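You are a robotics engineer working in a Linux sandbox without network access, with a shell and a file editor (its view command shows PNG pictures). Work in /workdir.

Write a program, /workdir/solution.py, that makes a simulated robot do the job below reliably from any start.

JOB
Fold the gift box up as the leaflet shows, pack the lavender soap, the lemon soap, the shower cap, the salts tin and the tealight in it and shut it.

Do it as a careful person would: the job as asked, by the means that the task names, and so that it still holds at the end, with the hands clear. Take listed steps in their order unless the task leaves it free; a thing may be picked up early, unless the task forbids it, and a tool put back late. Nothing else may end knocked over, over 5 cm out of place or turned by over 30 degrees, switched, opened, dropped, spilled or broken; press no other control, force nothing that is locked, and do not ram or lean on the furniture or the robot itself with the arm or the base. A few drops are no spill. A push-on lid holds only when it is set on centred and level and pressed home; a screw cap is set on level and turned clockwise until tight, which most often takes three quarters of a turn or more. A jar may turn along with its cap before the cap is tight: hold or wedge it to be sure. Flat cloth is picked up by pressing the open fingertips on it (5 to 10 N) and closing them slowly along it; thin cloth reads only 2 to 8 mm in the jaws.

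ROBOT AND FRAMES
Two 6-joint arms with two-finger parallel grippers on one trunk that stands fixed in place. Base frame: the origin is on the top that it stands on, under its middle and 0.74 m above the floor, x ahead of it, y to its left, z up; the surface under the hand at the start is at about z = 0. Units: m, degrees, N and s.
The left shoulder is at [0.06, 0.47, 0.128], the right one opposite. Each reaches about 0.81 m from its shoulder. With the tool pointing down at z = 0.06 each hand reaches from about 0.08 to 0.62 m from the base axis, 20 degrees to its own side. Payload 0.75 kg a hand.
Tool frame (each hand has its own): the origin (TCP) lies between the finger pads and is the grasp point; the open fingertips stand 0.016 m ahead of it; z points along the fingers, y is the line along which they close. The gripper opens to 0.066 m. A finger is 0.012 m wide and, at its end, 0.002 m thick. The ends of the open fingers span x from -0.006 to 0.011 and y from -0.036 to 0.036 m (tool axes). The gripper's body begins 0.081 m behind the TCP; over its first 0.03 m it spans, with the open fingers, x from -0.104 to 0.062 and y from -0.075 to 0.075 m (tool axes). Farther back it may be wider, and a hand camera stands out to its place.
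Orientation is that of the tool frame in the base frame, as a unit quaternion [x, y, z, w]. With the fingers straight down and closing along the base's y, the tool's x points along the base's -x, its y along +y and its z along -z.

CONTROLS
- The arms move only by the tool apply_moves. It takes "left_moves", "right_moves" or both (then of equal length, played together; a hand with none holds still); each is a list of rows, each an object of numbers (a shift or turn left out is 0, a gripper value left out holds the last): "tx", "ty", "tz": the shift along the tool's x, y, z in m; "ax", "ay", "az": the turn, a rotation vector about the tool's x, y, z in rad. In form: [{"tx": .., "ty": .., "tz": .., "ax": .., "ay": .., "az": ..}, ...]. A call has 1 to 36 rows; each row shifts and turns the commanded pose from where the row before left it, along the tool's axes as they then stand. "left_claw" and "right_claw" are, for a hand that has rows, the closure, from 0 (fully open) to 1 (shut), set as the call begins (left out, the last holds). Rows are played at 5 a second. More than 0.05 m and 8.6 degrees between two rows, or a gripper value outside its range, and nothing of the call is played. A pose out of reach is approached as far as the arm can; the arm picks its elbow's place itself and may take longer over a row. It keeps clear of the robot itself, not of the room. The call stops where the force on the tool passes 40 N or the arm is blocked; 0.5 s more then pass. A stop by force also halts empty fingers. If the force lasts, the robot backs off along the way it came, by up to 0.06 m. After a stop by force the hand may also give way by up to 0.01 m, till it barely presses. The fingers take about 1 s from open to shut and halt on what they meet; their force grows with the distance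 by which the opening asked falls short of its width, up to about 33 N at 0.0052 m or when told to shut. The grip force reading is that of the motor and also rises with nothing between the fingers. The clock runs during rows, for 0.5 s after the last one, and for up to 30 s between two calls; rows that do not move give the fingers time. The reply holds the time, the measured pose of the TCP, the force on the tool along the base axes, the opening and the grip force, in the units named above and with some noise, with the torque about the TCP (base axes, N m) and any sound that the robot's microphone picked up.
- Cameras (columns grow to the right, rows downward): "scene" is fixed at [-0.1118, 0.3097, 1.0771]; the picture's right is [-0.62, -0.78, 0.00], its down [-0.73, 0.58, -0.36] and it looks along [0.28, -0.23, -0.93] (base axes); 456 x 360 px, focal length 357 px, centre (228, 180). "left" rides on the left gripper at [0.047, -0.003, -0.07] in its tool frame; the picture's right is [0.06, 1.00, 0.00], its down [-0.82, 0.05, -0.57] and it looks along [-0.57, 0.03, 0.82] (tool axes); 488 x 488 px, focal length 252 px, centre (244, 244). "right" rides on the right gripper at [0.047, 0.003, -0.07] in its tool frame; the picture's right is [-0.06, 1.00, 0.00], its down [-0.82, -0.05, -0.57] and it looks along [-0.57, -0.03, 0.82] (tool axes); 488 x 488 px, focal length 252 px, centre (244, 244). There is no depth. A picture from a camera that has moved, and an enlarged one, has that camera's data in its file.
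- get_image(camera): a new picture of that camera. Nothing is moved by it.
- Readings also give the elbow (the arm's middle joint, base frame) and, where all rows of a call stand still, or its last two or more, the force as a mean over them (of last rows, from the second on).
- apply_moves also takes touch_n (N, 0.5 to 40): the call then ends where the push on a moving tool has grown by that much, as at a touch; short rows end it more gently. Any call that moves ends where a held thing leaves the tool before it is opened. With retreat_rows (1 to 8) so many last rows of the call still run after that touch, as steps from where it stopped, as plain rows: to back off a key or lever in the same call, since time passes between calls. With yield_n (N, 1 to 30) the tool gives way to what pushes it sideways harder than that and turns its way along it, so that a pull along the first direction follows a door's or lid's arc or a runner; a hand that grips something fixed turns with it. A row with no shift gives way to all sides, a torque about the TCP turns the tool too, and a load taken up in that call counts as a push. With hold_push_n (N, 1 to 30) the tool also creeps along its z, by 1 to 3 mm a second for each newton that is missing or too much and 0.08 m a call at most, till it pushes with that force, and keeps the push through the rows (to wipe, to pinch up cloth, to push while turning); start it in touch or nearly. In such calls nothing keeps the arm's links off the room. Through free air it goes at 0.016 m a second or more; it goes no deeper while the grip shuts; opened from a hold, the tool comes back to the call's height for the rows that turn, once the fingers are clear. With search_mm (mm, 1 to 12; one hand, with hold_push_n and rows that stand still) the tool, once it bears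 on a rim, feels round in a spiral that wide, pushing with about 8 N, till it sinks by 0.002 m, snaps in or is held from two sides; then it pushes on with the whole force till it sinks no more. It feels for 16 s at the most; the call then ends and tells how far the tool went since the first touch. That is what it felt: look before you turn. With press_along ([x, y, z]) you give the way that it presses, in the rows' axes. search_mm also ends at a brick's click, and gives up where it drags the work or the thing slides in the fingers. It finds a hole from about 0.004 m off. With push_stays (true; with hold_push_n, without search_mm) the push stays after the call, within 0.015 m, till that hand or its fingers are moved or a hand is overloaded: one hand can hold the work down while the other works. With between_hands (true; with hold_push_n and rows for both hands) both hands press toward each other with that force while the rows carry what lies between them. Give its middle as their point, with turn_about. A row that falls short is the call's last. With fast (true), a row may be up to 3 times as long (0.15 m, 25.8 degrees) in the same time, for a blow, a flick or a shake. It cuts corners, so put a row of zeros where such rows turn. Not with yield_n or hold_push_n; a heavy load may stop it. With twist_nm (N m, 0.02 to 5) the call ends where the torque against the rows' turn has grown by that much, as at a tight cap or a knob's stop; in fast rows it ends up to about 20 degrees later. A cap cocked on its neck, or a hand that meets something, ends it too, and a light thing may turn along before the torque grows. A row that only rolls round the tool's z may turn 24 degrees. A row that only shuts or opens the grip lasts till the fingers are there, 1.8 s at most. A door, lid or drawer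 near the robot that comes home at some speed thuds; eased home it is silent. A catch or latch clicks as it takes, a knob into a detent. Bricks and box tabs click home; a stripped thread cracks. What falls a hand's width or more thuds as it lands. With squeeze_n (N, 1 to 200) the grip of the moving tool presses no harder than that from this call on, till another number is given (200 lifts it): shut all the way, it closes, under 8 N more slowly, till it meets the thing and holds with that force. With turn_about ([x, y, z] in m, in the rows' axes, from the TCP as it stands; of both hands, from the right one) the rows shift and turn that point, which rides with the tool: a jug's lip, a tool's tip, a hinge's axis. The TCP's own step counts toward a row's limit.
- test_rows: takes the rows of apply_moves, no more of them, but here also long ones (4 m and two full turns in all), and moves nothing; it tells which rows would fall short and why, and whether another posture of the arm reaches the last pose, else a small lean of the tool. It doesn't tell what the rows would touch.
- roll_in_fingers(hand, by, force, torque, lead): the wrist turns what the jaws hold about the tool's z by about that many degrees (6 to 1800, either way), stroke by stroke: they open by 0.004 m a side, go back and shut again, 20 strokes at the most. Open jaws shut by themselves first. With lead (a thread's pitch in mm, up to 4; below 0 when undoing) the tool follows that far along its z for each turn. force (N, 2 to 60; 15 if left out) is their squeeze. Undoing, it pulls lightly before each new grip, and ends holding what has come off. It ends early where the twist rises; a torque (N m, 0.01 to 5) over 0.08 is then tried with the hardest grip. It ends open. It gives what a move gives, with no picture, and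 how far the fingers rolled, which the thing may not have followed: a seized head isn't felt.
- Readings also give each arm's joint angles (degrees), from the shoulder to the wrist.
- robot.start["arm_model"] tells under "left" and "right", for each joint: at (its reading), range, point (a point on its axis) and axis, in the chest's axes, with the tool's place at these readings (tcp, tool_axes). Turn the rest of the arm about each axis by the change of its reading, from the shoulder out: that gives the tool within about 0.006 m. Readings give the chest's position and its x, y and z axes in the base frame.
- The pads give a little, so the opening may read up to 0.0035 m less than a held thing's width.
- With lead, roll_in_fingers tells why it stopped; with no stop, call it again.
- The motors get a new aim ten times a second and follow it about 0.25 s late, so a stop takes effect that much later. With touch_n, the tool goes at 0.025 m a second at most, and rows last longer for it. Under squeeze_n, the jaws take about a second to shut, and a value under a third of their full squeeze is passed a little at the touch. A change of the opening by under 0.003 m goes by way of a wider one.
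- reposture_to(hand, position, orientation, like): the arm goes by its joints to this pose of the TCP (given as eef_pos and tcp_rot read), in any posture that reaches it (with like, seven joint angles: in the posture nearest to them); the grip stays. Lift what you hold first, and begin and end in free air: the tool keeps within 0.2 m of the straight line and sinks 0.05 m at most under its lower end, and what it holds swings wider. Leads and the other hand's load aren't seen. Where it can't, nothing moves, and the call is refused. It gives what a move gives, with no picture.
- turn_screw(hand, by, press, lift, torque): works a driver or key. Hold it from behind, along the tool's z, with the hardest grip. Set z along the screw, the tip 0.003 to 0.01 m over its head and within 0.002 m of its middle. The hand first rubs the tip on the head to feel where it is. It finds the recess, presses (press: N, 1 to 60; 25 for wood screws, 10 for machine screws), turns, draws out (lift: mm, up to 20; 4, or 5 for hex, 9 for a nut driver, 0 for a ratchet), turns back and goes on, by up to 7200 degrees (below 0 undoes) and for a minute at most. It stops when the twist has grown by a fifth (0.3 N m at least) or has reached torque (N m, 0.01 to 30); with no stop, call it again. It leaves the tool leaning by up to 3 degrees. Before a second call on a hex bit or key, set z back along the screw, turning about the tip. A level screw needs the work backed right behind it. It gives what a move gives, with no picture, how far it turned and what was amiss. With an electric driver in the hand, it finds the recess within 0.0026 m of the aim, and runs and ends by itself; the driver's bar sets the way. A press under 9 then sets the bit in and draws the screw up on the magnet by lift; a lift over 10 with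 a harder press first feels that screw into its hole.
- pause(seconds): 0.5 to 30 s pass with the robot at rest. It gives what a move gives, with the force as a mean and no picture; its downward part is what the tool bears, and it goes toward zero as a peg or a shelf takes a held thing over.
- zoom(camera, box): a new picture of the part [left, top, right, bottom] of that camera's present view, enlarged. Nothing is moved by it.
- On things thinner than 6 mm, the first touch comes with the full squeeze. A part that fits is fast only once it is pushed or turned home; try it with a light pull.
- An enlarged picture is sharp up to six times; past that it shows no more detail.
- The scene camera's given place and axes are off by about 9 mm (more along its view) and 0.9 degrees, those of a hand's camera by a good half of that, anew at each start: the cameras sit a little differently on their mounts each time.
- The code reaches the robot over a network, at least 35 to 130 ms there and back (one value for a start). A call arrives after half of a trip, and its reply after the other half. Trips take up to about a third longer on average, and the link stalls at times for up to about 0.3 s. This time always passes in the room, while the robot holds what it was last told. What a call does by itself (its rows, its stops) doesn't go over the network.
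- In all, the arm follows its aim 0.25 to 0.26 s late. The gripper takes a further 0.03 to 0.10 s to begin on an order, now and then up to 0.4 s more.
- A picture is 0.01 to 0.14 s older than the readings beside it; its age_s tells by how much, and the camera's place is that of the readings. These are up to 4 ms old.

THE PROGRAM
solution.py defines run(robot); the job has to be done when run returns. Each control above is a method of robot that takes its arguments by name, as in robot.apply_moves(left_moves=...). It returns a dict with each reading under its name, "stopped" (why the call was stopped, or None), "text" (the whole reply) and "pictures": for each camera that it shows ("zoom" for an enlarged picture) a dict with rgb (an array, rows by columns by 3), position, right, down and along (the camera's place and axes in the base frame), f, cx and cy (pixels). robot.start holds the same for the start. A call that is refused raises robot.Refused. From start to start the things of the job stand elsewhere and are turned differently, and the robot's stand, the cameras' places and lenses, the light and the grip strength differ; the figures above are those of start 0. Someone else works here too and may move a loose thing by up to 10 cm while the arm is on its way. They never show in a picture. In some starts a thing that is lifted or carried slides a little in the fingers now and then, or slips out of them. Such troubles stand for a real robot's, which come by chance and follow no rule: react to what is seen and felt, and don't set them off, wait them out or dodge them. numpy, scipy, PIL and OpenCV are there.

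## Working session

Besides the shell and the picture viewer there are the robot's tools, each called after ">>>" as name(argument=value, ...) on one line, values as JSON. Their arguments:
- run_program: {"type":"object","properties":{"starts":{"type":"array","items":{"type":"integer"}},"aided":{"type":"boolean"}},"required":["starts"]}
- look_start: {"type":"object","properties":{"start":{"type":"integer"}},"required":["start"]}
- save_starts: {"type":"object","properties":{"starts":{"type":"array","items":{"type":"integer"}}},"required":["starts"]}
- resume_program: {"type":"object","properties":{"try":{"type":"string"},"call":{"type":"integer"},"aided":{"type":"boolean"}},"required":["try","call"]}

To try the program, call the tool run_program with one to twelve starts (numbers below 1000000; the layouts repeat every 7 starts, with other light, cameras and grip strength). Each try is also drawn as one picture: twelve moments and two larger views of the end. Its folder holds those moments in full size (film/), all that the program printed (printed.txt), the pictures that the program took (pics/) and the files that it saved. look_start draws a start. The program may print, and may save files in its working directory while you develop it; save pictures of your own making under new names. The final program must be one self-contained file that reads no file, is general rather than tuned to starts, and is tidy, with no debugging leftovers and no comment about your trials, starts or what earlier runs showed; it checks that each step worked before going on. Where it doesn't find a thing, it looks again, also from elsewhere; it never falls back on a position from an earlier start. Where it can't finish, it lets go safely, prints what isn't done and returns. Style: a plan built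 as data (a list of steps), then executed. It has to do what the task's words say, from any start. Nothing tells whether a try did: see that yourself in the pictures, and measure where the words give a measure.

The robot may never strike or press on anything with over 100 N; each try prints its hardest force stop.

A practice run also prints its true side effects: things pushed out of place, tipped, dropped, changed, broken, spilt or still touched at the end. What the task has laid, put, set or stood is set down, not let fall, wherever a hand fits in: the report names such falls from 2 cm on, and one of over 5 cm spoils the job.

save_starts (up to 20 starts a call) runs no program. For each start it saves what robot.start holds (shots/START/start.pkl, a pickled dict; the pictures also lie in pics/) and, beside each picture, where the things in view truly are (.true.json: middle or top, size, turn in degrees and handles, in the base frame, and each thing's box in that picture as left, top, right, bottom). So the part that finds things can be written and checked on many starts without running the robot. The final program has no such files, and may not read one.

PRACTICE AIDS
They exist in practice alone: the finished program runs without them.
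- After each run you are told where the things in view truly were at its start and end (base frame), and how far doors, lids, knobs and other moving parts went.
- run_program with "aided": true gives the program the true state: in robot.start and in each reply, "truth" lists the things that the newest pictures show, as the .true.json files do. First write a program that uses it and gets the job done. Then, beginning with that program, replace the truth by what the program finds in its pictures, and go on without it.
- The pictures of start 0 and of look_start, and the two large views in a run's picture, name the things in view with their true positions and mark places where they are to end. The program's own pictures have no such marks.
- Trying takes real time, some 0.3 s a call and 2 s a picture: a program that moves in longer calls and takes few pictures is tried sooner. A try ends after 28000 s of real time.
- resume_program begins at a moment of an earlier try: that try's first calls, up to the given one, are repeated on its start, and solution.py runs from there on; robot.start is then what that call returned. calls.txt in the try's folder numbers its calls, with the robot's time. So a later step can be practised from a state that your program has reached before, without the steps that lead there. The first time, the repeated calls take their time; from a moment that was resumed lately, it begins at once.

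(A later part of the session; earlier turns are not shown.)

```bash
cd /workdir; cat src/kin.py src/body.py src/card.py
```

```text
import functools
import itertools

import cv2
import numpy as np
from scipy import ndimage
from scipy.spatial import cKDTree
from scipy.spatial.distance import cdist
from scipy.spatial.transform import Rotation

# ---------------------------------------------------------------- poses (4 x 4, may be stacked)
X, Y, Z = np.eye(3)


def vec(*a):
    return np.array(a, float)


def unit(v):
    return np.asarray(v, float) / np.linalg.norm(v)


def cos(degrees):
    return np.cos(np.radians(degrees))


def sin(degrees):
    return np.sin(np.radians(degrees))


def angle_of(y, x):
    return np.degrees(np.arctan2(y, x))


def turn(axis, degrees):
    """Rotation about the x, y or z axis (0, 1, 2)."""
    i, j = (axis + 1) % 3, (axis + 2) % 3
    R = np.zeros(np.shape(degrees) + (3, 3))
    R[..., axis, axis] = 1
    R[..., i, i] = R[..., j, j] = cos(degrees)
    R[..., j, i] = sin(degrees)
    R[..., i, j] = -R[..., j, i]
    return R


def expm(w):
    return cv2.Rodrigues(np.asarray(w, float))[0]


def logm(R):
    return Rotation.from_matrix(R).as_rotvec()


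def pose(p=(0, 0, 0), R=np.eye(3)):
    T = np.zeros(np.broadcast_shapes(np.shape(p)[:-1], np.shape(R)[:-2]) + (4, 4))
    T[..., :3, :3], T[..., :3, 3], T[..., 3, 3] = R, p, 1
    return T


def flat(x, y, yaw):
    return pose(np.stack([x, y, 0 * x], -1), turn(2, yaw))


def yaw_of(T):
    return angle_of(T[..., 1, 0], T[..., 0, 0])


def apply(T, points):
    points = np.asarray(points, float)
    if points.ndim == 1:
        return T[..., :3, :3] @ points + T[..., :3, 3]
    return points @ np.swapaxes(T[..., :3, :3], -1, -2) + T[..., None, :3, 3]


def raised(T, height):
    return pose(height * Z) @ T


def blend(a, b, step=0.03, swing=6.0):
    """Poses on the straight way from a to b, without a."""
    w, shift = logm(a[:3, :3].T @ b[:3, :3]), b[:3, 3] - a[:3, 3]
    n = max(1, int(np.ceil(max(np.linalg.norm(shift) / step, np.degrees(np.linalg.norm(w)) / swing) - 1e-6)))
    return [pose(a[:3, 3] + shift * k / n, a[:3, :3] @ expm(w * k / n)) for k in range(1, n + 1)]


# ---------------------------------------------------------------- kinematics
SIGN = {"left": -1.0, "right": 1.0}
OTHER = {"left": "right", "right": "left"}
SHOULDER = {hand: vec(0.06, -0.47 * s, 0.128) for hand, s in SIGN.items()}
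LOW, HIGH = vec(-150, -90, 20, -110, 12, -172), vec(150, 68, 172, 110, 123, 172)
TIP = 0.016
OPEN, NARROW = 0.066, 0.026


def chain(hand, q):
    """Joint points, joint axes and tool pose for six joint angles."""
    s, q = SIGN[hand], np.moveaxis(q, -1, 0)
    R2 = turn(2, s * q[0]) @ turn(1, q[1])
    R3 = R2 @ turn(1, q[2])
    R5 = R3 @ turn(2, s * q[3]) @ turn(1, q[4])
    elbow = SHOULDER[hand] + R2 @ vec(0.06, 0, 0.3)
    wrist = elbow + 0.3 * R3[..., 2]
    shoulder = SHOULDER[hand] + 0 * elbow
    points = np.stack([shoulder, shoulder, elbow, wrist, wrist, wrist], -2)
    axes = np.stack([s * Z + 0 * elbow, R2[..., 1], R2[..., 1], s * R3[..., 2], R5[..., 1], s * R5[..., 2]], -2)
    return points, axes, pose(wrist + 0.2 * R5[..., 2], R5 @ turn(2, s * q[5]))


def fk(hand, q):
    return chain(hand, q)[2]


def ik(hand, T):
    """Joint angles (elbow up) for a tool pose; a pose out of reach gives a stretched elbow."""
    s, R = SIGN[hand], T[..., :3, :3]
    w = T[..., :3, 3] - 0.2 * R[..., 2] - SHOULDER[hand]
    upper, bend = np.hypot(0.06, 0.3), angle_of(0.06, 0.3)
    r, d = np.hypot(w[..., 0], w[..., 1]), np.linalg.norm(w, axis=-1)

    def corner(a, b, c):
        return np.degrees(np.arccos(np.clip((a * a + b * b - c * c) / (2 * a * b), -1, 1)))
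    q1 = s * angle_of(w[..., 1], w[..., 0])
    q2 = angle_of(r, w[..., 2]) - corner(upper, d, 0.3) - bend
    q3 = 180 - corner(upper, 0.3, d) + bend
    M = np.swapaxes(turn(2, s * q1) @ turn(1, q2 + q3), -1, -2) @ R
    return np.stack([q1, q2, q3, s * angle_of(M[..., 1, 2], M[..., 0, 2]),
                     np.degrees(np.arccos(np.clip(M[..., 2, 2], -1, 1))),
                     s * angle_of(M[..., 2, 1], -M[..., 2, 0])], -1)


def aim(point, along, closing, at=(0, 0, TIP)):
    """Tool pose with the fingers along one direction, closing along another, and tool point `at` on a point."""
    z = unit(along)
    y = unit(closing - z * (closing @ z))
    R = np.c_[np.cross(y, z), y, z]
    return pose(point - R @ vec(*at), R)


def leaning(toward, degrees, aside=X, aside_degrees=0):
    """Direction of fingers that point down while the wrist leans toward a side."""
    return unit(-Z - toward * np.tan(np.radians(degrees)) - aside * np.tan(np.radians(aside_degrees)))


# ---------------------------------------------------------------- clearance
FINGER = np.array([(0.002, 0.002, 0.011, 0.006), (0, 0.006, -0.004, 0.010), (-0.003, 0.011, -0.026, 0.016),
                   (-0.016, 0.016, -0.055, 0.016), (0.016, 0.016, -0.058, 0.016)])
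PALM = np.array([(0, 0.045, -0.112, 0.034), (0, -0.045, -0.112, 0.034), (0, 0, -0.118, 0.04),
                 (-0.072, 0, -0.11, 0.035), (0.047, 0, -0.078, 0.02), (0, 0, -0.16, 0.042), (0, 0, -0.2, 0.045)])
FINGERS, HAND = 2 * len(FINGER), 2 * len(FINGER) + len(PALM)
MAST = [((0, 0), 0.055, 0.06), ((0, 0), 0.03, 1.3)]
STANDS = [((0, 0), 0.055, 0.03)] + [(SHOULDER[hand][:2], 0.11, 0.075) for hand in SIGN]


def with_radii(centres, radii):
    return np.concatenate([centres, np.broadcast_to(np.reshape(radii, (-1, 1)), centres.shape[:-1] + (1,))], -1)


def hand_balls(T, width):
    """Balls (x, y, z, radius) that cover a hand: the fingers first, then the palm."""
    local = np.r_[FINGER, FINGER * (1, -1, 1, 1), PALM]
    spread = np.r_[[Y] * len(FINGER), [-Y] * len(FINGER), 0 * PALM[:, :3]] * np.asarray(width)[..., None, None] / 2
    return with_radii(apply(T, local[:, :3] + spread), local[:, 3])


def balls(hand, q, width):
    """Balls that cover a whole arm."""
    points, _, T = chain(hand, q)
    shoulder, elbow, wrist = (points[..., None, k, :] for k in (1, 2, 3))
    return np.concatenate([hand_balls(T, width),
                           with_radii(wrist + np.linspace(0.2, 1, 5)[:, None] * (elbow - wrist), 0.042),
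                           with_radii(elbow + np.linspace(0.25, 0.75, 3)[:, None] * (shoulder - elbow), 0.05)], -2)


def gap(a, b):
    """For each set of balls in a, the least distance to the balls b."""
    if not len(b):
        return np.ones(a.shape[:-2])
    apart = (cdist(a.reshape(-1, 4)[:, :3], b[:, :3]) - b[:, 3]).min(1)
    return (apart.reshape(a.shape[:-1]) - a[..., 3]).min(-1)


def point_gap(a, points):
    """For each set of balls, the least distance to some points, up to 5 cm."""
    if not len(points):
        return np.ones(a.shape[:-2])
    return (np.minimum(cKDTree(points).query(a[..., :3], distance_upper_bound=0.1)[0], 0.1) - a[..., 3]).min(-1)


def post_gap(a, xy, radius, top):
    """For each set of balls, the least distance to an upright cylinder."""
    out, up = np.hypot(a[..., 0] - xy[0], a[..., 1] - xy[1]) - radius, a[..., 2] - top
    return (np.where((out > 0) & (up > 0), np.hypot(out, up), np.maximum(out, up)) - a[..., 3]).min(-1)


def joint_room(q):
    """Room left to the joint limits; a degree counts as 2 mm."""
    return 0.002 * np.minimum(q - LOW, HIGH - q).min(-1)


def own_gap(hand, q, a):
    """Room left to the joint limits, the table, the arm's base and the mast."""
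    base = SHOULDER[hand][:2]
    gaps = [joint_room(q), (a[..., FINGERS:, 2] - a[..., FINGERS:, 3]).min(-1) - 0.005,
            post_gap(a[..., :HAND, :], base, 0.12, 0.08), post_gap(a[..., :HAND, :], base, 0.08, 0.18)]
    return np.min(gaps + [post_gap(a, *post) for post in MAST], 0)


# ---------------------------------------------------------------- the blank
# Box frame: origin under the middle of the floor panel, +y toward the lid, z up.
CARD = 0.003
HX, HY, WALL = 0.1015, 0.0915, 0.053
EAR_Y, TOP_Y, INNER_Y, LID_Y, FLAP_Y, WING_X = 0.0885, 0.1445, 0.151, 0.145, 0.3175, 0.0975


def make_panels():
    """name: (parent, point on the crease, crease axis, outline); folding up turns about the axis."""
    def both(half):
        return [(x, y) for x, y in half] + [(-x, y) for x, y in half[::-1]]
    panels = {
        "floor": (None, None, None, both([(HX, -HY), (HX, HY)])),
        "front": ("floor", (0, -HY), (-1, 0), both([(0.1028, -TOP_Y), (0.1028, -HY)])),
        "top": ("front", (0, -TOP_Y), (-1, 0), both([(0.0988, -INNER_Y), (0.0988, -TOP_Y)])),
        "inner": ("top", (0, -INNER_Y), (-1, 0), both([(0.039, -0.2025), (0.040, -0.2055), (0.072, -0.2055),
                                                       (0.073, -0.2025), (0.097, -0.2025), (0.0988, -INNER_Y)])),
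        "back": ("floor", (0, HY), (1, 0), both([(HX, HY), (HX, LID_Y)])),
        "lid": ("back", (0, LID_Y), (1, 0), both([(WING_X, LID_Y), (WING_X, FLAP_Y)])),
        "flap": ("lid", (0, FLAP_Y), (1, 0), both([(0.0917, FLAP_Y), (0.0802, 0.3615)])),
    }
    for s, tag in ((1, "+"), (-1, "-")):
        def put(points, t=1):
            return [(s * x, t * y) for x, y in points][::s * t]
        panels["side" + tag] = ("floor", (s * HX, 0), (0, -s),
                                put([(HX, -EAR_Y), (0.1544, -EAR_Y), (0.1544, EAR_Y), (HX, EAR_Y)]))
        ear = [(0.1043, EAR_Y), (0.1524, EAR_Y), (0.1524, 0.1283), (0.1428, 0.1483), (0.1043, 0.1483)]
        panels["front ear" + tag] = ("side" + tag, (0, -EAR_Y), (-1, 0), put(ear, -1))
        panels["back ear" + tag] = ("side" + tag, (0, EAR_Y), (1, 0), put(ear))
        panels["wing" + tag] = ("lid", (s * WING_X, 0), (0, -s),
                                put([(WING_X, 0.1515), (0.110, 0.1555), (0.1215, 0.166), (0.132, 0.181),
                                     (0.1419, 0.200), (0.1419, 0.2925), (WING_X, 0.309)]))
    return panels


PANELS = make_panels()
NAMES = list(PANELS)
SLOTS = [[(a, -0.0878), (a, -0.0832), (b, -0.0832), (b, -0.0878)] for a, b in ((0.038, 0.0745), (-0.0745, -0.038))]


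def frames(angles):
    """For each panel the pose that takes its flat coordinates into the box frame."""
    out = {"floor": np.eye(4)}
    for name, (parent, point, axis, _) in PANELS.items():
        if parent:
            R, pivot = expm(np.radians(angles.get(name, 0.0)) * vec(*axis, 0)), vec(*point, CARD / 2)
            out[name] = out[parent] @ pose(pivot - R @ pivot, R)
    return out


def inside(outline, xy, margin=0.0):
    """Which points lie in the convex hull of an outline, at least margin from its rim."""
    hull = cv2.convexHull(np.float32(outline))[:, 0].astype(float)
    edge = np.roll(hull, -1, 0) - hull
    normal = np.c_[edge[:, 1], -edge[:, 0]] / np.linalg.norm(edge, axis=1)[:, None]
    return (xy @ normal.T - (hull * normal).sum(1) < -margin).all(1)


def make_samples(gap=0.005):
    """Points along the panels' edges: panel, place, outward normal, and whether it is a crease."""
    found = []
    rims = [(n, PANELS[n][3]) for n in NAMES] + [("floor", s) for s in SLOTS]
    for name, outline in rims:
        pts = np.array(outline)
        others = [n for n in NAMES if PANELS[n][0] == name or PANELS[name][0] == n]
        for a, b in zip(pts, np.roll(pts, -1, 0)):
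            length = np.linalg.norm(b - a)
            n = int(round(length / gap))
            normal = vec(b[1] - a[1], a[0] - b[0]) / length
            for k in range(n if length > 0.004 else 0):
                p = a + (b - a) * (k + 0.5) / n
                meets = [o for o in others if inside(PANELS[o][3], (p + 0.0005 * normal)[None])[0]]
                if not meets or meets[0] != PANELS[name][0]:
                    found.append((NAMES.index(name), *p, *normal, NAMES.index(meets[0]) if meets else -1))
    found = np.array(found)
    return found[:, 0].astype(int), found[:, 1:3], found[:, 3:5], found[:, 5].astype(int)


S_PANEL, S_XY, S_OUT, S_CREASE = make_samples()


def make_cover(name, gap=0.02):
    """Points that cover a panel."""
    grid = np.mgrid[-0.16:0.16:gap, -0.21:0.37:gap].reshape(2, -1).T
    xy = np.r_[S_XY[S_PANEL == NAMES.index(name)][::3], grid[inside(PANELS[name][3], grid)], PANELS[name][3]]
    return np.c_[xy, np.full(len(xy), CARD / 2)]


COVER = {name: make_cover(name) for name in NAMES}


def card_points(angles, names=NAMES):
    places = frames(angles)
    return np.concatenate([apply(places[name], COVER[name]) for name in names])


def thinned(points, step=0.02):
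    """Of the points in each cell of a grid, the one farthest from the box's long axis."""
    points = points[np.argsort(-np.abs(points[:, 0]) - 0.3 * np.abs(points[:, 1]))]
    cells = np.rint(points / step + (0, 0, 0.1)).astype(int) @ (1, 100, 10000)
    return points[np.unique(cells, return_index=True)[1]]


def card_balls(box, angles):
    return with_radii(apply(box, card_points(angles)), 0.003)
```

```bash
cd /workdir; cat src/item.py src/ground.py src/jobs.py src/arm.py
```

```text
# ---------------------------------------------------------------- the items
class Item:
    """A thing to be packed; its pose lies under its middle, with x along its length."""

    def __init__(self, name, size, slot):
        self.name, self.size, self.slot, self.round = name, vec(*size), vec(*slot, CARD), size[0] == size[1]
        self.pose, self.holder = None, None

    def stances(self):
        """Its pose, and for a round one the same turned every way."""
        return self.pose @ pose(R=turn(2, np.arange(0, 180, 15) if self.round else [0]))

    @property
    def balls(self):
        x, y, z = self.size / 2
        if self.round:
            centres = (x - z) * np.c_[cos(np.arange(0, 360, 45)), sin(np.arange(0, 360, 45)), np.zeros(8)]
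        else:
            centres = vec(*[(i * (x - z), j * (y - z), 0) for i in (-1, -0.33, 0.33, 1) for j in (-1, 1)])
        return with_radii(apply(self.pose, centres + z * Z), 1.15 * z)


ITEMS = [("shower cap", (0.068, 0.04, 0.018), (-0.05, -0.03)),
         ("lavender soap", (0.062, 0.042, 0.02), (-0.05, 0.036)),
         ("lemon soap", (0.062, 0.042, 0.02), (0.04, 0.038)),
         ("salts tin", (0.05, 0.05, 0.02), (0.017, -0.026)),
         ("tealight", (0.038, 0.038, 0.018), (0.068, -0.03))]


# ---------------------------------------------------------------- the table and what stands on it
CELL, CORNER = 0.005, vec(-0.45, -0.75)
GRID = CORNER + CELL * np.stack(np.mgrid[:250, :300], -1)


def lookup(field, points, step=(CELL, CELL, 0.01)):
    n = field.ndim
    index = np.rint((points[..., :n] - np.r_[CORNER, 0][:n]) / step[:n]).astype(int)
    return field[tuple(np.clip(index[..., k], 0, field.shape[k] - 1) for k in range(n))]


def depth(mask):
    """How far each cell lies inside a mask (below 0: outside)."""
    return CELL * (ndimage.distance_transform_edt(mask) - ndimage.distance_transform_edt(~mask))


class Ground:
    """Where the table bears, and the room around things that must not be touched."""

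    def __init__(self, table, blocked, middle):
        self.table = depth(table)
        shares = np.linspace(0, 1, 80)[:, None, None]
        cells = GRID[blocked]
        behind = lookup(blocked, middle + shares * (cells - middle)).mean(0) * np.linalg.norm(cells - middle, axis=1)
        height = np.full(blocked.shape, -1.0)
        height[blocked] = np.minimum(0.04 + 1.4 * behind, 0.3)
        labels, count = ndimage.label(blocked)
        small = np.r_[False, ndimage.sum(blocked, labels, range(1, count + 1)) * CELL ** 2 < 0.008]
        height[small[labels]] = 0.05
        solid = height[..., None] >= 0.01 * np.arange(42)
        solid[0, 0, 0] = True
        self.distance = ndimage.distance_transform_edt(~solid, sampling=(CELL, CELL, 0.01)).astype("f4")

    def gap(self, a):
        return (lookup(self.distance, a) - a[..., 3]).min(-1)

    def card_cost(self, boxes, card, slack=0.0):
        """What each box pose costs: the card keeps off things and on the table, and what is raised off the robot."""
        costs, high = [], card[:, 2] > 0.008
        for chunk in np.array_split(boxes, len(boxes) // 100 + 1):
            a = with_radii(apply(chunk, card), 0.002)
            room = np.minimum(self.gap(a), lookup(self.table, a).min(-1) + 0.07)
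            cost = 20 * np.maximum(-np.min([post_gap(a, xy, plate, 0.02) for xy, plate, _ in STANDS], 0), 0)
            for xy, plate, column in STANDS if high.any() else []:
                room = np.minimum(room, post_gap(a[:, high], xy, column, 1))
                cost += 60 * np.maximum(-post_gap(a[:, high], xy, plate, 0.02), 0)
            costs.append(np.where(room > -slack, cost + 100 * np.maximum(0.012 - room, 0), np.inf))
        return np.concatenate(costs)


# ---------------------------------------------------------------- what each step asks of the hands
class Option:
    """One way for a hand to do its part: key poses in the box frame, and the line that it works on."""

    def __init__(self, keys, cost=0.0, line=np.nan, **details):
        self.keys, self.cost, self.line = np.array(keys), cost, line
        self.__dict__.update(details)


class Part:
    """All options of one hand in a job, and the jaws' opening at each key pose."""

    def __init__(self, options, widths, hover=0.035, skip=0):
        self.options, self.widths, self.skip = options, np.r_[widths[0], widths], skip
        keys = np.array([o.keys for o in options])
        self.keys = np.concatenate([raised(keys[:, :1], hover), keys], 1)
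        self.balls = hand_balls(self.keys, self.widths)
        self.cost, self.line = np.array([(o.cost, o.line) for o in options]).T

    def only(self, good):
        return Part([o for o, keep in zip(self.options, good) if keep], self.widths[1:])

    def costs(self, hand, boxes, ground, slack=0.0):
        """For each box pose and option: what it costs this hand, infinite where it cannot."""
        costs = np.full((len(boxes), len(self.options)), np.inf)
        wrists = apply(boxes, self.keys[:, 1, :3, 3] - 0.2 * self.keys[:, 1, :3, 2])
        near = np.argwhere(np.linalg.norm(wrists - SHOULDER[hand], axis=-1) < 0.605)
        for chunk in np.array_split(near, len(near) * len(self.widths) // 2000 + 1):
            q = ik(hand, boxes[chunk[:, 0], None] @ self.keys[chunk[:, 1]])
            good = (joint_room(q).min(-1) > 0) & (np.abs(np.diff(q, axis=1)).max((1, 2), initial=0) < 120)
            a = balls(hand, q[good], self.widths)
            room = np.minimum(own_gap(hand, q[good], a), ground.gap(a) - 0.004).min(1)
            room = np.minimum(room, lookup(ground.table, a[:, 1, [0, FINGERS // 2]]).min(-1))
            costs[tuple(chunk[good].T)] = np.where(room > -slack, 100 * np.maximum(0.015 - room, 0), np.inf)
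        return costs + self.cost

    def arm(self, hand, box, option):
        """Balls that cover the arm at the key poses of an option."""
        return balls(hand, ik(hand, box @ self.keys[option]), self.widths).reshape(-1, 4)


class Job:
    """A working hand and a helping hand at the card, which passes through the given shapes."""

    def __init__(self, work, hold, shapes):
        points = np.concatenate([card_points(angles) for angles in shapes])
        self.card = thinned(points)
        hold = hold.only(point_gap(hold.balls[..., hold.skip:, :], points[points[:, 2] > 0.008]).min(1) > 0.005)
        off = np.nan_to_num(np.abs(work.line[:, None] - hold.line))
        pair = np.full(off.shape, np.inf)
        for k, a in enumerate(work.balls):
            near = np.flatnonzero(off[k] < 0.031)
            apart = gap(hold.balls[near, 1], a.reshape(-1, 4))
            pair[k, near] = np.where(apart > 0.014, 60 * np.maximum(0.03 - apart, 0) + 20 * off[k, near], np.inf)
        useful = np.isfinite(pair).any(0)
        self.work, self.hold, self.pair = work, hold.only(useful), pair[:, useful]

    def solve(self, boxes, ground, slack=0.0):
        """For each box pose the least cost, with the working hand and the two options that give it."""
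        best, choice = np.full(len(boxes), np.inf), [None] * len(boxes)
        card = ground.card_cost(boxes, self.card, slack)
        for hand in SIGN:
            where = np.flatnonzero(np.isfinite(card))
            work = self.work.costs(hand, boxes[where], ground, slack)
            where, work = where[np.isfinite(work).any(1)], work[np.isfinite(work).any(1)]
            for k, works, holds in zip(where, work, self.hold.costs(OTHER[hand], boxes[where], ground, slack)):
                table = works[:, None] + holds + self.pair + card[k]
                for _ in range(3):
                    w, h = np.unravel_index(table.argmin(), table.shape)
                    if table[w, h] >= best[k]:
                        break
                    arms = self.work.arm(hand, boxes[k], w), self.hold.arm(OTHER[hand], boxes[k], h)
                    if gap(*arms) > 0.012:
                        best[k], choice[k] = table[w, h], (hand, w, h)
                    table[w, h] = np.inf
        return best, choice

    def prepare(self, cell, choice):
        hand, w, h = choice
        busy = [with_radii(apply(cell.box, self.card), 0.008),
                self.work.arm(hand, cell.box, w), self.hold.arm(OTHER[hand], cell.box, h)]
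        clear_way(cell, np.concatenate(busy), cell.box)
        team = Team(cell, hand, self.work.options[w], self.hold.options[h])
        team.engage(self.work.widths[0])
        return team


def make_presses():
    """Poses of shut fingers that stand on the origin, upright or leaning, and what each costs."""
    for heading, tilt in [(0, 0)] + list(itertools.product(range(0, 360, 45), (18, 34))):
        for roll in (0, 90, 180, 270):
            T = aim(np.zeros(3), leaning(turn(2, heading) @ X, tilt), turn(2, heading + roll) @ X)
            corners = apply(T, [(x, y, TIP) for x in (-0.006, 0.009) for y in (-0.002, 0.002)])
            yield raised(T, -corners[:, 2].min()), tilt / 60


PRESSES = list(make_presses())


def pressing(spots, across=None):
    """Ways to set the shut fingertips on one of these spots; the first spots are the better ones."""
    return Part([Option([pose(spot) @ T], 0.02 * rank + cost, np.nan if across is None else spot @ across)
                 for rank, spot in enumerate(np.array(spots)) for T, cost in PRESSES], [0])


class Lever:
    """Poses of a hand whose outer finger works on a flap that lies beyond a crease."""

    def __init__(self, crease, out, length, roll, aside=0):
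        self.crease, self.out, self.length, self.roll, self.aside = vec(*crease, 0), out, length, roll, aside
        self.along = np.cross(Z, out)
        self.line = self.crease @ self.along

    def finger(self, out, height, tilt, width=OPEN):
        point = self.crease + out * self.out + (height + 0.0055 * sin(abs(self.aside))) * Z
        return aim(point, leaning(self.out, tilt, self.along, self.aside), self.roll * self.out,
                   (0.002, self.roll * width / 2, TIP))

    def rim(self, angle, more=0.0, height=0.0):
        """The fingertip at the flap's cut edge."""
        radius = self.length + more
        return self.finger(radius * cos(angle), radius * sin(angle) + height, 5)

    def face(self, angle, width=NARROW):
        """The fingertip on the flap's outer face."""
        radius = self.length - np.interp(angle, (0, 40, 90), (0, 0.005, 0.012))
        return self.finger(radius * cos(angle), radius * sin(angle) + 0.001,
                           np.interp(angle, (30, 90, 150), (5, 15, 28)), width)


def flap_job(name, angles, top):
    """Raise a side, a wing or the lid's flap."""
    s = -1 if name.endswith("-") else 1
    if name.startswith("side"):
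        out, length, places = s * X, WALL, [(s * HX, y) for y in (0, 0.035, -0.035, 0.07, -0.07)]
        spots = [(-s * x, y, CARD) for x in (0.065, 0.02) for y in (0, 0.025, -0.025, 0.05, -0.05, 0.075, -0.075)]
    elif name.startswith("wing"):
        out, length, places = s * X, 0.0444, [(s * WING_X, y) for y in (0.245, 0.212, 0.28)]
        spots = [(-s * x, y, CARD) for x in (0.065, 0.02) for y in (0.235, 0.21, 0.26, 0.185, 0.295)]
    else:
        out, length, places = Y, 0.044, [(x, FLAP_Y) for x in (0, 0.035, -0.035)]
        spots = [(x, y, CARD) for y in (0.2, 0.16) for x in (0, 0.03, -0.03, 0.06, -0.06)]
    levers = [Lever(place, out, length, roll, aside) for place in places for roll in (1, -1) for aside in (0, 20, -20)]
    works = [Option([v.rim(0, 0.012), v.face(35, OPEN), v.face(90), v.face(top)],
                    0.05 * (k // 6) + abs(v.aside) / 25, v.line, lever=v) for k, v in enumerate(levers)]
    return Job(Part(works, [OPEN, OPEN, NARROW, NARROW]), pressing(spots, np.cross(Z, out)),
               [{**angles, name: a} for a in (0, 20, 55, 90, top)])


def ear_pose(name, angle, roll, side=86.0):
    """An upright hand that holds an ear by its upper edge."""
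    s, t = (-1 if name.endswith("-") else 1), (-1 if name.startswith("front") else 1)
    along = vec(-s * sin(angle), t * cos(angle), 0)
    root = vec(s * (HX + 0.037 * cos(side) / sin(side)), t * EAR_Y, 0.037)
    return aim(root + 0.046 * along, -Z, roll * np.cross(Z, along), (0.002, 0, TIP))


def ear_job(name, angles, top):
    works = [Option([ear_pose(name, a, roll) for a in np.linspace(0, top, 6)], roll=roll) for roll in (1, -1)]
    rows = (-0.06, 0, 0.06, 0.115) + (-0.115,) * (angles.get("front", 0) < 3)
    spots = [(x, y, CARD) for y in rows for x in (-0.065, -0.02, 0.02, 0.065)]
    return Job(Part(works, [NARROW] + [0] * 5), pressing(spots), [{**angles, name: a} for a in (0, 45, 90, top)])


def front_job(name, angles, top):
    works = []
    for x, roll in itertools.product((0, -0.022, 0.022), (1, -1)):
        edge, wall = Lever((x, -INNER_Y), -Y, 0.0515, roll), Lever((x, -HY), -Y, 0, roll)
        keys = [edge.rim(0, 0.012), wall.finger(0.046, 0.02, -20, 0), wall.finger(0.03, 0.06, -8, 0),
                wall.finger(0, 0.042, 8), wall.finger(0.105, 0.05, 26, 0.045), wall.finger(0, 0.041, 26, 0.045),
                wall.finger(0, 0.008, -8, 0)]
        works.append(Option(keys, 5 * abs(x), wall.line, lever=edge, wall=wall))
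    spots = [(x, y, CARD) for y in (0.03, 0.055, 0.115) for x in (0, -0.022, 0.022)]
    shapes = [angles] + [{**angles, "front": f, "top": t} for f, t in ((0, 20), (0, 90), (45, 55), (87, 55), (90, 150))]
    return Job(Part(works, [OPEN, 0, 0, OPEN, 0.045, 0.045, 0]), pressing(spots, X), shapes)


def lid_pose(lever, angle):
    """The outer fingertip behind the lid, when back wall and lid together have turned by this angle."""
    more = np.interp(angle, (0, 40, 65, 90, 180), (0, 0.004, 0.016, 0.03, 0.022))
    place = frames({"back": min(angle, 89), "lid": max(angle - 89, 0)})["lid"]
    _, y, z = apply(place, (0, FLAP_Y - more, 0))
    return lever.finger(y - HY, z + 0.001, np.interp(angle, (15, 60, 130, 180), (5, 30, 30, 15)))


def lid_job(name, angles):
    levers = [Lever((x, HY), Y, FLAP_Y - HY + 0.002, roll) for x in (0, 0.025, -0.025) for roll in (1, -1)]
    works = [Option([v.rim(0, 0.012)] + [lid_pose(v, a) for a in (30, 60, 90, 120)], 10 * abs(v.line), v.line, lever=v)
             for v in levers]
    holds = [Option([aim(vec(x, -HY - 0.011, 0.004), leaning(-Y, tilt), roll * X)], abs(tilt - 28) / 40, -x)
             for x in (0, 0.025, -0.025) for tilt in (28, 36, 22) for roll in (1, -1)]
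    shapes = [{**angles, "back": min(a, 90), "lid": max(a - 90, 0)} for a in (0, 30, 60, 90, 120)]
    return Job(Part(works, [OPEN] * 5), Part(holds, [0], skip=FINGERS), shapes)


# ---------------------------------------------------------------- the arms
STIFFNESS = vec(2.5, 3.0, 4.0, 0.8, 1.5, 0.5)  # N m per degree
ROW = ("tx", "ty", "tz", "ax", "ay", "az")


class Trouble(Exception):
    """A step cannot go on as planned."""


class Arm:
    """One arm: turns true tool poses into rows, allowing for joint offsets, sag and friction."""

    def __init__(self, hand, reading):
        self.hand = hand
        self.offset, self.bias, self.push = np.zeros(6), np.zeros(6), np.zeros(3)
        self.read(reading)
        self.command, self.goal = self.raw, self.q

    def read(self, r):
        self.raw = pose(r[self.hand + "_eef_pos"], Rotation.from_quat(r[self.hand + "_tcp_rot"]).as_matrix())
        coarse, fine = np.delete(vec(*r[self.hand + "_joint angles"]), 2), ik(self.hand, self.raw)
        self.q = fine if np.abs(fine - coarse).max() < 1.5 else coarse
        self.force, self.width = vec(*r[self.hand + "_force"]), r[self.hand + "_grip_width"]

    @property
    def pose(self):
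        return fk(self.hand, self.q + self.offset)

    @property
    def aim(self):
        return fk(self.hand, self.goal + self.offset)

    @property
    def balls(self):
        return balls(self.hand, self.q + self.offset, self.width)

    def lag(self, q, way):
        """Where the joints come to rest relative to their command when they arrive moving that way."""
        points, axes, T = chain(self.hand, q)
        masses = ((0.8, 0.2 * points[1] + 0.8 * points[2]), (0.8, (points[2] + points[3]) / 2),
                  (0.9, points[3] + T[:3, :3] @ vec(-0.02, 0, 0.09)))
        load = sum(axes[1] @ np.cross(c - points[1], -9.8 * m * Z) for m, c in masses)
        friction = vec(0.17, 0.6 + 0.08 * load, 0.55, 0.15, 0.3, 0.22)
        return self.bias + vec(0, 0.2 * load - 0.5, 0, 0, 0, 0) - way * friction

    def eased(self, path):
        """The path with its last stretch slowed down, so that the soft joints do not swing past its end."""
        a, b = ik(self.hand, ([self.aim] + path)[-2]), ik(self.hand, path[-1])
        if np.abs(b - a)[:3].max() < 1.2:
            return path
        return path[:-1] + [fk(self.hand, a + share * (b - a)) for share in (0.55, 0.85)] + path[-1:]

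    def rows(self, path, push):
        """For each pose of the path, and two more to settle, the rows that lead there; push is a force to exert."""
        q, commands, way = self.q, [], np.zeros(6)
        for k, T in enumerate(path):
            new = ik(self.hand, T) - self.offset
            way = np.clip((new - q) / 0.12, -1, 1) if np.abs(new - q).max() > 1e-6 else way
            q = new
            points, axes, _ = chain(self.hand, q)
            force = push if k else (push + self.push) / 2
            give = np.cross(axes, T[:3, 3] - points) @ force / STIFFNESS
            commands.append(fk(self.hand, q + give - self.lag(q, way)))
        give = np.cross(axes, T[:3, 3] - points) @ push / STIFFNESS
        commands += [fk(self.hand, q + give - self.lag(q, share * way)) for share in (1, 0.4)]
        self.push, self.goal = push, q
        groups = []
        for command in commands:
            groups.append([])
            for T in blend(self.command, command, 0.048, 8.3):
                step = np.linalg.inv(self.command) @ T
                groups[-1].append(dict(zip(ROW, map(float, np.r_[step[:3, 3], logm(step[:3, :3])]))))
                self.command = T
        return groups

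    def learn(self):
        """After a move through free air: take in how far the arm fell short."""
        miss = self.q - self.goal
        if np.abs(miss).max() > 2.5:
            self.command = fk(self.hand, self.q - self.lag(self.q, 0))
        else:
            self.bias += 0.5 * np.clip(miss, -1, 1)

    def halt(self):
        self.command, self.goal, self.push = self.raw, self.q, np.zeros(3)
```

```bash
cd /workdir; cat src/motion.py src/stage.py
```

```text
# ---------------------------------------------------------------- moving both arms
REST = vec(0, -25, 105, 0, 95, 0)
NONE = np.zeros(3)


class Motion:
    """The robot's arms, among the things that are believed to be on the table."""

    def __init__(self, robot):
        self.robot, self.reply, self.clicks = robot, robot.start, 0
        self.arms = {hand: Arm(hand, robot.start) for hand in SIGN}
        self.box, self.angles, self.items, self.ground = np.eye(4), dict.fromkeys(NAMES, 0.0), {}, None
        self.chance = np.random.default_rng(0)

    def take(self, reply):
        self.reply = reply
        self.clicks += reply["text"].count("click")
        for arm in self.arms.values():
            arm.read(reply)

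    def play(self, paths, push=None, claw=None, carrying=False, **limits):
        """Lead hands along their paths together; push gives forces (N) and claw the jaws' openings (m)."""
        paths = {hand: self.arms[hand].eased(list(path)) for hand, path in paths.items()}
        length = max(len(path) for path in paths.values())
        groups = {hand: self.arms[hand].rows(path + [path[-1]] * (length - len(path)), (push or {}).get(hand, NONE))
                  for hand, path in paths.items()}
        rows = {hand: [] for hand in paths}
        for step in zip(*groups.values()):
            for hand, group in zip(groups, step):
                rows[hand] += group + [{}] * (max(map(len, step)) - len(group))
        claws = {hand + "_claw": float(np.clip(1 - width / OPEN, 0, 1)) for hand, width in (claw or {}).items()}
        for k in range(0, max(map(len, rows.values())), 36):
            moves = {hand + "_moves": rows[hand][k:k + 36] for hand in rows}
            self.take(self.robot.apply_moves(**moves, **claws, **limits))
            if "out of reach" in self.reply["text"]:
                for hand in paths:
                    self.arms[hand].halt()
                raise Trouble("a pose was out of reach")
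            if self.reply["stopped"]:
                pushing = {hand: (arm.aim, arm.push) for hand, arm in self.arms.items() if arm.push.any()}
                for arm in self.arms.values():
                    arm.halt()
                if "left the tool" not in self.reply["stopped"] or carrying:
                    raise Trouble(self.reply["stopped"])
                ends = {hand: [T] for hand, (T, _) in pushing.items()} | {hand: paths[hand][-1:] for hand in paths}
                return self.play(ends, {hand: force for hand, (_, force) in pushing.items()}, claw, True)

    def go(self, hand, goal, step=0.03, push=NONE, **limits):
        self.play({hand: blend(self.arms[hand].aim, goal, step)}, {hand: push}, **limits)

    def jaws(self, hand, width, rows=3, **limits):
        self.play({hand: [self.arms[hand].aim] * rows}, None, {hand: width}, **limits)

    def wait(self, seconds):
        self.take(self.robot.pause(seconds=seconds))

    def let_up(self):
        """Lift the hands that press on the card."""
        paths = {hand: blend(arm.aim, raised(arm.aim, 0.035), 0.018) for hand, arm in self.arms.items() if arm.push.any()}
        if paths:
            self.play(paths)

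    def item_balls(self, without=None):
        return np.concatenate([np.zeros((0, 4))] + [item.balls for item in self.items.values() if item is not without])

    def holds(self, item):
        """Whether an item lies within the walls."""
        x, y, z = apply(np.linalg.inv(self.box), item.pose[:3, 3])
        return self.angles["front"] > 80 and abs(x) < HX - 0.012 and abs(y) < HY - 0.015 and z < 0.03

    def contents(self):
        """Points on top of the packed items, in the box frame."""
        tops = [item.balls[:, :3] + 0.008 * Z for item in self.items.values() if self.holds(item)]
        return apply(np.linalg.inv(self.box), np.concatenate([np.zeros((0, 3))] + tops))

    def route(self, hand, goal, width, load):
        """A path through free air, or None: straight up, across by the joints, and straight down."""
        arm, other = self.arms[hand], self.arms[OTHER[hand]].balls
        items, card = self.item_balls(load), apply(self.box, card_points(self.angles))
        carried = np.zeros((0, 4)) if load is None else vec((0.014, 0, 0.004, 0.026), (-0.014, 0, 0.004, 0.026))

        def room(q, skip=0):
            a = balls(hand, q, width)
            b = np.concatenate([with_radii(apply(fk(hand, q), carried[:, :3]), carried[:, 3]), a], 1)
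            b = b[:, skip and skip + len(carried):]
            return np.min([own_gap(hand, q, a), gap(a, other) - 0.015, self.ground.gap(b) - 0.004, gap(b, items) - 0.005,
                           point_gap(b, card) - 0.008, (b[..., 2] - b[..., 3]).min(1) - 0.005], 0)

        def ladder(T):
            """Joint angles on the way straight up from a pose, as far as that way is clear."""
            q = ik(hand, np.array([raised(T, h) for h in np.arange(0, 0.3, 0.02)]))
            clear = room(q, FINGERS)
            return q[:np.argmax(np.r_[clear, -1] < min(clear[0], 0) - 0.004)]

        def across(a, b):
            n = max(len(blend(fk(hand, a), fk(hand, b), 0.042, 7.2)), int(np.abs(b - a).max() / 7.2) + 1)
            return a + (b - a) * np.arange(1, n + 1)[:, None] / n

        if gap(balls(hand, ik(hand, goal), width), other) < 0.008:
            return None
        up, down = ladder(arm.aim), ladder(goal)
        least = min(0, room(up[:1], FINGERS)[0], room(down[:1], FINGERS)[0]) - 0.003
        ends = list(itertools.product(np.flatnonzero(room(up) > least), np.flatnonzero(room(down) > least)))
        ends.sort(key=lambda e: e[0] + e[1] + 0.5 * abs(e[0] - e[1]))
        tries = [(end, 0) for end in ends[:40:2] + ends[40::9]]
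        tries += [(ends[self.chance.integers(len(ends))], 6 + k / 12) for k in range(300 if ends else 0)]
        for (i, j), spread in tries:
            via = (up[i] + down[j]) / 2 + spread * self.chance.normal(size=6) * (1, 1, 1, 0.5, 1, 1)
            via[1] -= spread / 2
            middle = np.r_[across(up[i], via), across(via, down[j])] if spread else across(up[i], down[j])
            stops = np.r_[up[i:i + 1], middle]
            if room(np.r_[middle, (stops[1:] + stops[:-1]) / 2]).min() > least:
                return list(fk(hand, np.r_[up[i:0:-2][::-1], middle, down[:j][::2][::-1]][:-1])) + [goal]
        return None

    def travel(self, hand, goal, claw=None, load=None):
        """Go to a pose through free air; the other arm makes way if it has to."""
        arm, other = self.arms[hand], OTHER[hand]
        width = max(arm.width, claw or 0)
        path = self.route(hand, goal, width, load)
        if path is None and np.abs(self.arms[other].goal - REST).max() > 8:
            away = self.route(other, fk(other, REST), self.arms[other].width, None)
            if away:
                self.play({other: away})
                path = self.route(hand, goal, width, load)
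        if path is None:
            raise Trouble("no free way for the %s hand" % hand)
        self.play({hand: path}, None, None if claw is None else {hand: claw}, load is not None)
        arm.learn()

    def bring(self, goals):
        """Bring hands to their poses, each with its opening; the one whose place is free goes first."""
        self.let_up()
        order = sorted(goals, key=lambda h: gap(balls(h, ik(h, goals[h][0]), OPEN), self.arms[OTHER[h]].balls) < 0.02)
        for hand in order * 2:
            if len(blend(self.arms[hand].aim, goals[hand][0], 0.003, 1)) > 1:
                self.travel(hand, *goals[hand])

    def rest(self):
        self.bring({hand: (fk(hand, REST), None) for hand in SIGN})


# ---------------------------------------------------------------- moving the items
def grasp_options():
    """Ways to hold an item across its short side, in the item's frame."""
    return Part([Option([aim(vec(0, 0, 0.005 + 0.0055 * sin(abs(lean))), leaning(X, lean), roll * Y)], abs(lean) / 25)
                 for roll in (1, -1) for lean in (0, 20, -20)], [OPEN], 0.075)


GRASPS = grasp_options()


def grasp_costs(cell, hand, item, places, width):
    """For each place of an item and each grasp: what it costs this hand among the other things."""
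    costs = GRASPS.costs(hand, places, cell.ground, 0.003)
    good = np.isfinite(costs)
    a = hand_balls((places[:, None] @ GRASPS.keys[:, 1])[good], width)
    card = apply(cell.box, card_points(cell.angles))
    room = np.minimum(gap(a, cell.item_balls(item)), point_gap(a, card[card[:, 2] > 0.008]))
    costs[good] += np.where(room > -0.012, 150 * np.maximum(0.006 - room, 0), np.inf)
    return costs


def choose_grasp(cell, item, places, extra):
    """The best hand, the item's pose as it is grasped, the grasp, and the place to take it to."""
    starts = item.stances()
    best, choice = np.inf, None
    for hand in SIGN:
        picks = grasp_costs(cell, hand, item, starts, OPEN)
        if np.isfinite(picks).any():
            rolls = [ik(hand, T[:, None] @ GRASPS.keys[:, 1])[..., 5] for T in (starts, places)]
            total = (picks[:, None] + grasp_costs(cell, hand, item, places, item.size[1] + 0.01) + extra[:, None]
                     + np.abs(rolls[0][:, None] - rolls[1]) / 600 + np.abs(rolls[0] - cell.arms[hand].q[5])[:, None] / 600)
            s, p, g = np.unravel_index(total.argmin(), total.shape)
            if total[s, p, g] < best:
                best, choice = total[s, p, g], (hand, starts[s], GRASPS.keys[g, 1], places[p])
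    if choice is None:
        raise Trouble("no way to take the " + item.name)
    return choice


def carry(cell, item, places, extra, boxed=False):
    """Take an item to the best of some places and set it down there."""
    cell.let_up()
    for _ in range(4):
        hand, start, grasp, place = choose_grasp(cell, item, places, extra)
        cell.travel(hand, raised(start @ grasp, 0.06), OPEN)
        before = item.pose
        cell.spot(hand, item)
        if len(blend(before, item.pose, 0.015, 15)) == 1:
            break
    else:
        raise Trouble("the %s does not stay put" % item.name)
    item.pose = pose(item.pose[:3, 3], (start if item.round else item.pose)[:3, :3])
    cell.go(hand, raised(item.pose @ grasp, 0.03))
    cell.go(hand, item.pose @ grasp, 0.01)
    cell.jaws(hand, 0, 6, squeeze_n=16)
    if abs(cell.arms[hand].width - item.size[1]) > 0.007:
        raise Trouble("the %s is not in the fingers" % item.name)
    item.holder = hand
    cell.travel(hand, raised(place @ grasp, 0.065), load=item)
    if abs(cell.arms[hand].width - item.size[1]) > 0.007:
        raise Trouble("the %s slipped out" % item.name)
    before = cell.box
    grasp = cell.grasp_seen(hand, item, grasp)
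    place = (cell.box @ np.linalg.inv(before) @ place if boxed else place) @ grasp
    cell.go(hand, raised(place, 0.015), 0.02, carrying=True)
    cell.go(hand, place, 0.005, -1.5 * Z, carrying=True)
    cell.jaws(hand, item.size[1] + 0.01)
    item.holder, item.pose = None, place @ np.linalg.inv(grasp)
    cell.go(hand, raised(place, 0.065), 0.02)
    cell.spot(hand, item)


def park(cell, item, busy, box):
    """Set an item aside, off the busy balls and well off the line along which the box gets slid."""
    spots = np.c_[GRID[::4, ::4].reshape(-1, 2), np.full(GRID[::4, ::4, 0].size, 0.01)]
    a = with_radii(spots[:, None], 0.04)
    room = np.min([lookup(cell.ground.table, spots) - 0.055, cell.ground.gap(a) - 0.03, gap(a, busy) - 0.02,
                   gap(a, cell.item_balls(item)) - 0.02, point_gap(a, apply(cell.box, card_points(cell.angles))) - 0.02]
                  + [post_gap(a, xy, plate, 1) - 0.02 for xy, plate, _ in STANDS], 0)
    spots = spots[room > 0] * (1, 1, 0)
    x, y, _ = apply(np.linalg.inv(box), spots).T
    extra = (20 * np.maximum(0.28 - np.hypot(x, y - np.clip(y, -0.2, 0.5)), 0)
             + 3 * np.linalg.norm(spots - item.pose[:3, 3], axis=1))
    best = np.argsort(extra)[:150]
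    places = pose(spots[best, None], turn(2, np.arange(0, 180, 45))).reshape(-1, 4, 4)
    carry(cell, item, places, np.repeat(extra[best], 4))


def clear_way(cell, busy, box):
    """Set aside the items that are in the way of these balls; tell whether there were any."""
    found = [item for item in cell.items.values() if not cell.holds(item) and gap(item.balls, busy) < 0.012]
    for item in sorted(found, key=lambda item: -np.linalg.norm(item.pose[:3, 3] - box[:3, 3])):
        park(cell, item, busy, box)
    return bool(found)


class Packing:
    """The job of putting an item in its place in the box, with a hand that can take it from where it lies."""

    def __init__(self, cell, name):
        self.item, self.card = cell.items[name], thinned(card_points(cell.angles))
        self.hands = [hand for hand in SIGN
                      if np.isfinite(grasp_costs(cell, hand, self.item, self.item.stances(), OPEN)).any()]

    def solve(self, boxes, ground, slack=0.0):
        costs = [GRASPS.costs(hand, boxes @ pose(self.item.slot), ground, slack).min(1) for hand in self.hands]
        return ground.card_cost(boxes, self.card, slack) + np.min(costs + [np.full(len(boxes), np.inf)], 0), [None] * len(boxes)

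    def prepare(self, cell, choice):
        return cell


def pack(cell, name):
    item = cell.items[name]
    carry(cell, item, (cell.box @ pose(item.slot))[None], np.zeros(1), True)


# ---------------------------------------------------------------- moving the box
def remoteness(a, b):
    return np.linalg.norm(a[..., :3, 3] - b[..., :3, 3], axis=-1) + np.abs((yaw_of(a) - yaw_of(b) + 180) % 360 - 180) / 300


def stations(cell):
    """Poses that the box can be slid to, the nearest first."""
    heading = 180 * round(yaw_of(cell.box) / 180)
    x, y, yaw = np.mgrid[0.08:0.42:0.012, -0.3:0.301:0.025, -45:46:7.5].reshape(3, -1)
    boxes = flat(x, y, yaw + heading)
    boxes = boxes[np.isfinite(cell.ground.card_cost(boxes, thinned(card_points(cell.angles))))]
    return boxes[np.argsort(remoteness(boxes, cell.box))]


def slideway(cell, goal, vias):
    """The box's poses on a clear way to a goal, straight or by way of one other pose; None if there is none."""
    card = thinned(card_points(cell.angles))
    slack = next((s for s in (0.003, 0.01, 0.03) if np.isfinite(cell.ground.card_cost(cell.box[None], card, s)[0])), 0.08)
    detours = remoteness(vias, cell.box) + remoteness(vias, goal)
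    for via in [None, *vias[np.argsort(detours)[:900:3]]]:
        way = blend(cell.box, goal, 0.012, 2.5) if via is None else \
            blend(cell.box, via, 0.012, 2.5) + blend(via, goal, 0.012, 2.5)
        if np.isfinite(cell.ground.card_cost(np.array(way), card, slack)).all():
            return np.array(way)
    return None


@functools.lru_cache(None)
def drag_options(on_lid):
    if on_lid:
        return pressing([(x, y, CARD) for y in (0.23, 0.19, 0.27) for x in (0, 0.055, -0.055)])
    return pressing([(x, y, CARD) for y in (0, -0.035, 0.045, 0.122) for x in (0, 0.055, -0.055)])


def choose_drag(cell, way):
    """Fingertips that lead the box as far along the way as can be: one can shift it, it takes two to turn it."""
    card = card_points(cell.angles)
    card = np.r_[card[card[:, 2] > 0.008], cell.contents()]
    parts = [drag_options(False), drag_options(True)]
    parts = [part.only(point_gap(part.balls, card).min(1) > 0.004) for part in parts]
    boxes = np.r_[cell.box[None], way]
    costs = {(hand, k): np.maximum.accumulate(part.costs(hand, boxes, cell.ground, 0.002))
             for hand in SIGN for k, part in enumerate(parts)}
    teams = [[(hand, 0), (OTHER[hand], 1)] for hand in SIGN]
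    if abs((yaw_of(way[-1]) - yaw_of(cell.box) + 180) % 360 - 180) < 2:
        teams += [[(hand, 0)] for hand in SIGN]
    for end in range(len(way), 0, -1):
        for team in sorted(teams, key=lambda team: sum(costs[member][end].min() + 1 for member in team)):
            picks = [(hand, parts[k], costs[hand, k][end].argmin()) for hand, k in team]
            if all(np.isfinite(costs[member][end].min()) for member in team) and (len(team) == 1 or all(
                    gap(*[part.arm(hand, box, k) for hand, part, k in picks]) > 0.012 for box in boxes[:end + 1:3])):
                return way[:end], {hand: part.keys[k, 1] for hand, part, k in picks}
    raise Trouble("no way to slide the box")


def slide(cell, way):
    """Slide the box along the way, or as far as it goes without setting the fingertips anew."""
    way, tips = choose_drag(cell, way)
    start, card = cell.box, thinned(card_points(cell.angles))
    boxes = np.r_[start[None], way]
    busy = [with_radii(apply(boxes, card), 0.008)] + [hand_balls(boxes @ T, 0) for T in tips.values()]
    clear_way(cell, np.concatenate([a.reshape(-1, 4) for a in busy]), way[-1])
    cell.bring({hand: (cell.box @ raised(T, 0.035), 0) for hand, T in tips.items()})
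    cell.confirm(next(iter(tips)), start)
    down = {hand: blend(cell.arms[hand].aim, cell.box @ T, 0.012) for hand, T in tips.items()}
    cell.play(down, dict.fromkeys(tips, -3 * Z))
    before = cell.box
    ahead = {hand: unit((way[-1] @ T - before @ T)[:3, 3] + 1e-4 * Z) for hand, T in tips.items()}
    cell.slid(way[-1])
    cell.play({hand: [before @ T, *(way @ T)] for hand, T in tips.items()},
              {hand: -12 * Z + 5 * ahead[hand] for hand in tips})
    cell.let_up()
    cell.look(next(iter(tips)))


def best_station(cell, jobs):
    """A way to a pose of the box that suits the first job that can be done at all, and if possible the others."""
    boxes = stations(cell)
    effort = 8 * remoteness(boxes, cell.box)
    for job in jobs.values():
        costs = np.full(len(boxes), np.inf)
        for k in range(0, len(boxes), 150):
            if np.sort(costs)[7] < effort[k] + 0.3:
                break
            costs[k:k + 150] = job.solve(boxes[k:k + 150], cell.ground)[0] + effort[k:k + 150]
        best = np.argsort(costs)[:min(40, np.isfinite(costs).sum())]
        if len(best):
            later = sum(0.5 * np.minimum(other.solve(boxes[best], cell.ground)[0], 3)
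                        for other in jobs.values() if other is not job)
            for k in best[np.argsort(costs[best] + later)][:10]:
                way = slideway(cell, boxes[k], boxes)
                if way is not None:
                    return way
    raise Trouble("no place for the box from which to go on")


def stage(cell, jobs):
    """Choose one of the jobs, and see to it that the box lies right for it and that no item is in the way."""
    for slides in range(7):
        solved = {name: job.solve(cell.box[None], cell.ground, 0.004 if slides else 0.001) for name, job in jobs.items()}
        name = min(solved, key=lambda name: solved[name][0][0])
        (cost,), (choice,) = solved[name]
        if cost < 3 + 2 * slides:
            return name, jobs[name].prepare(cell, choice)
        slide(cell, best_station(cell, jobs))
    raise Trouble("the box does not come to lie right")
```

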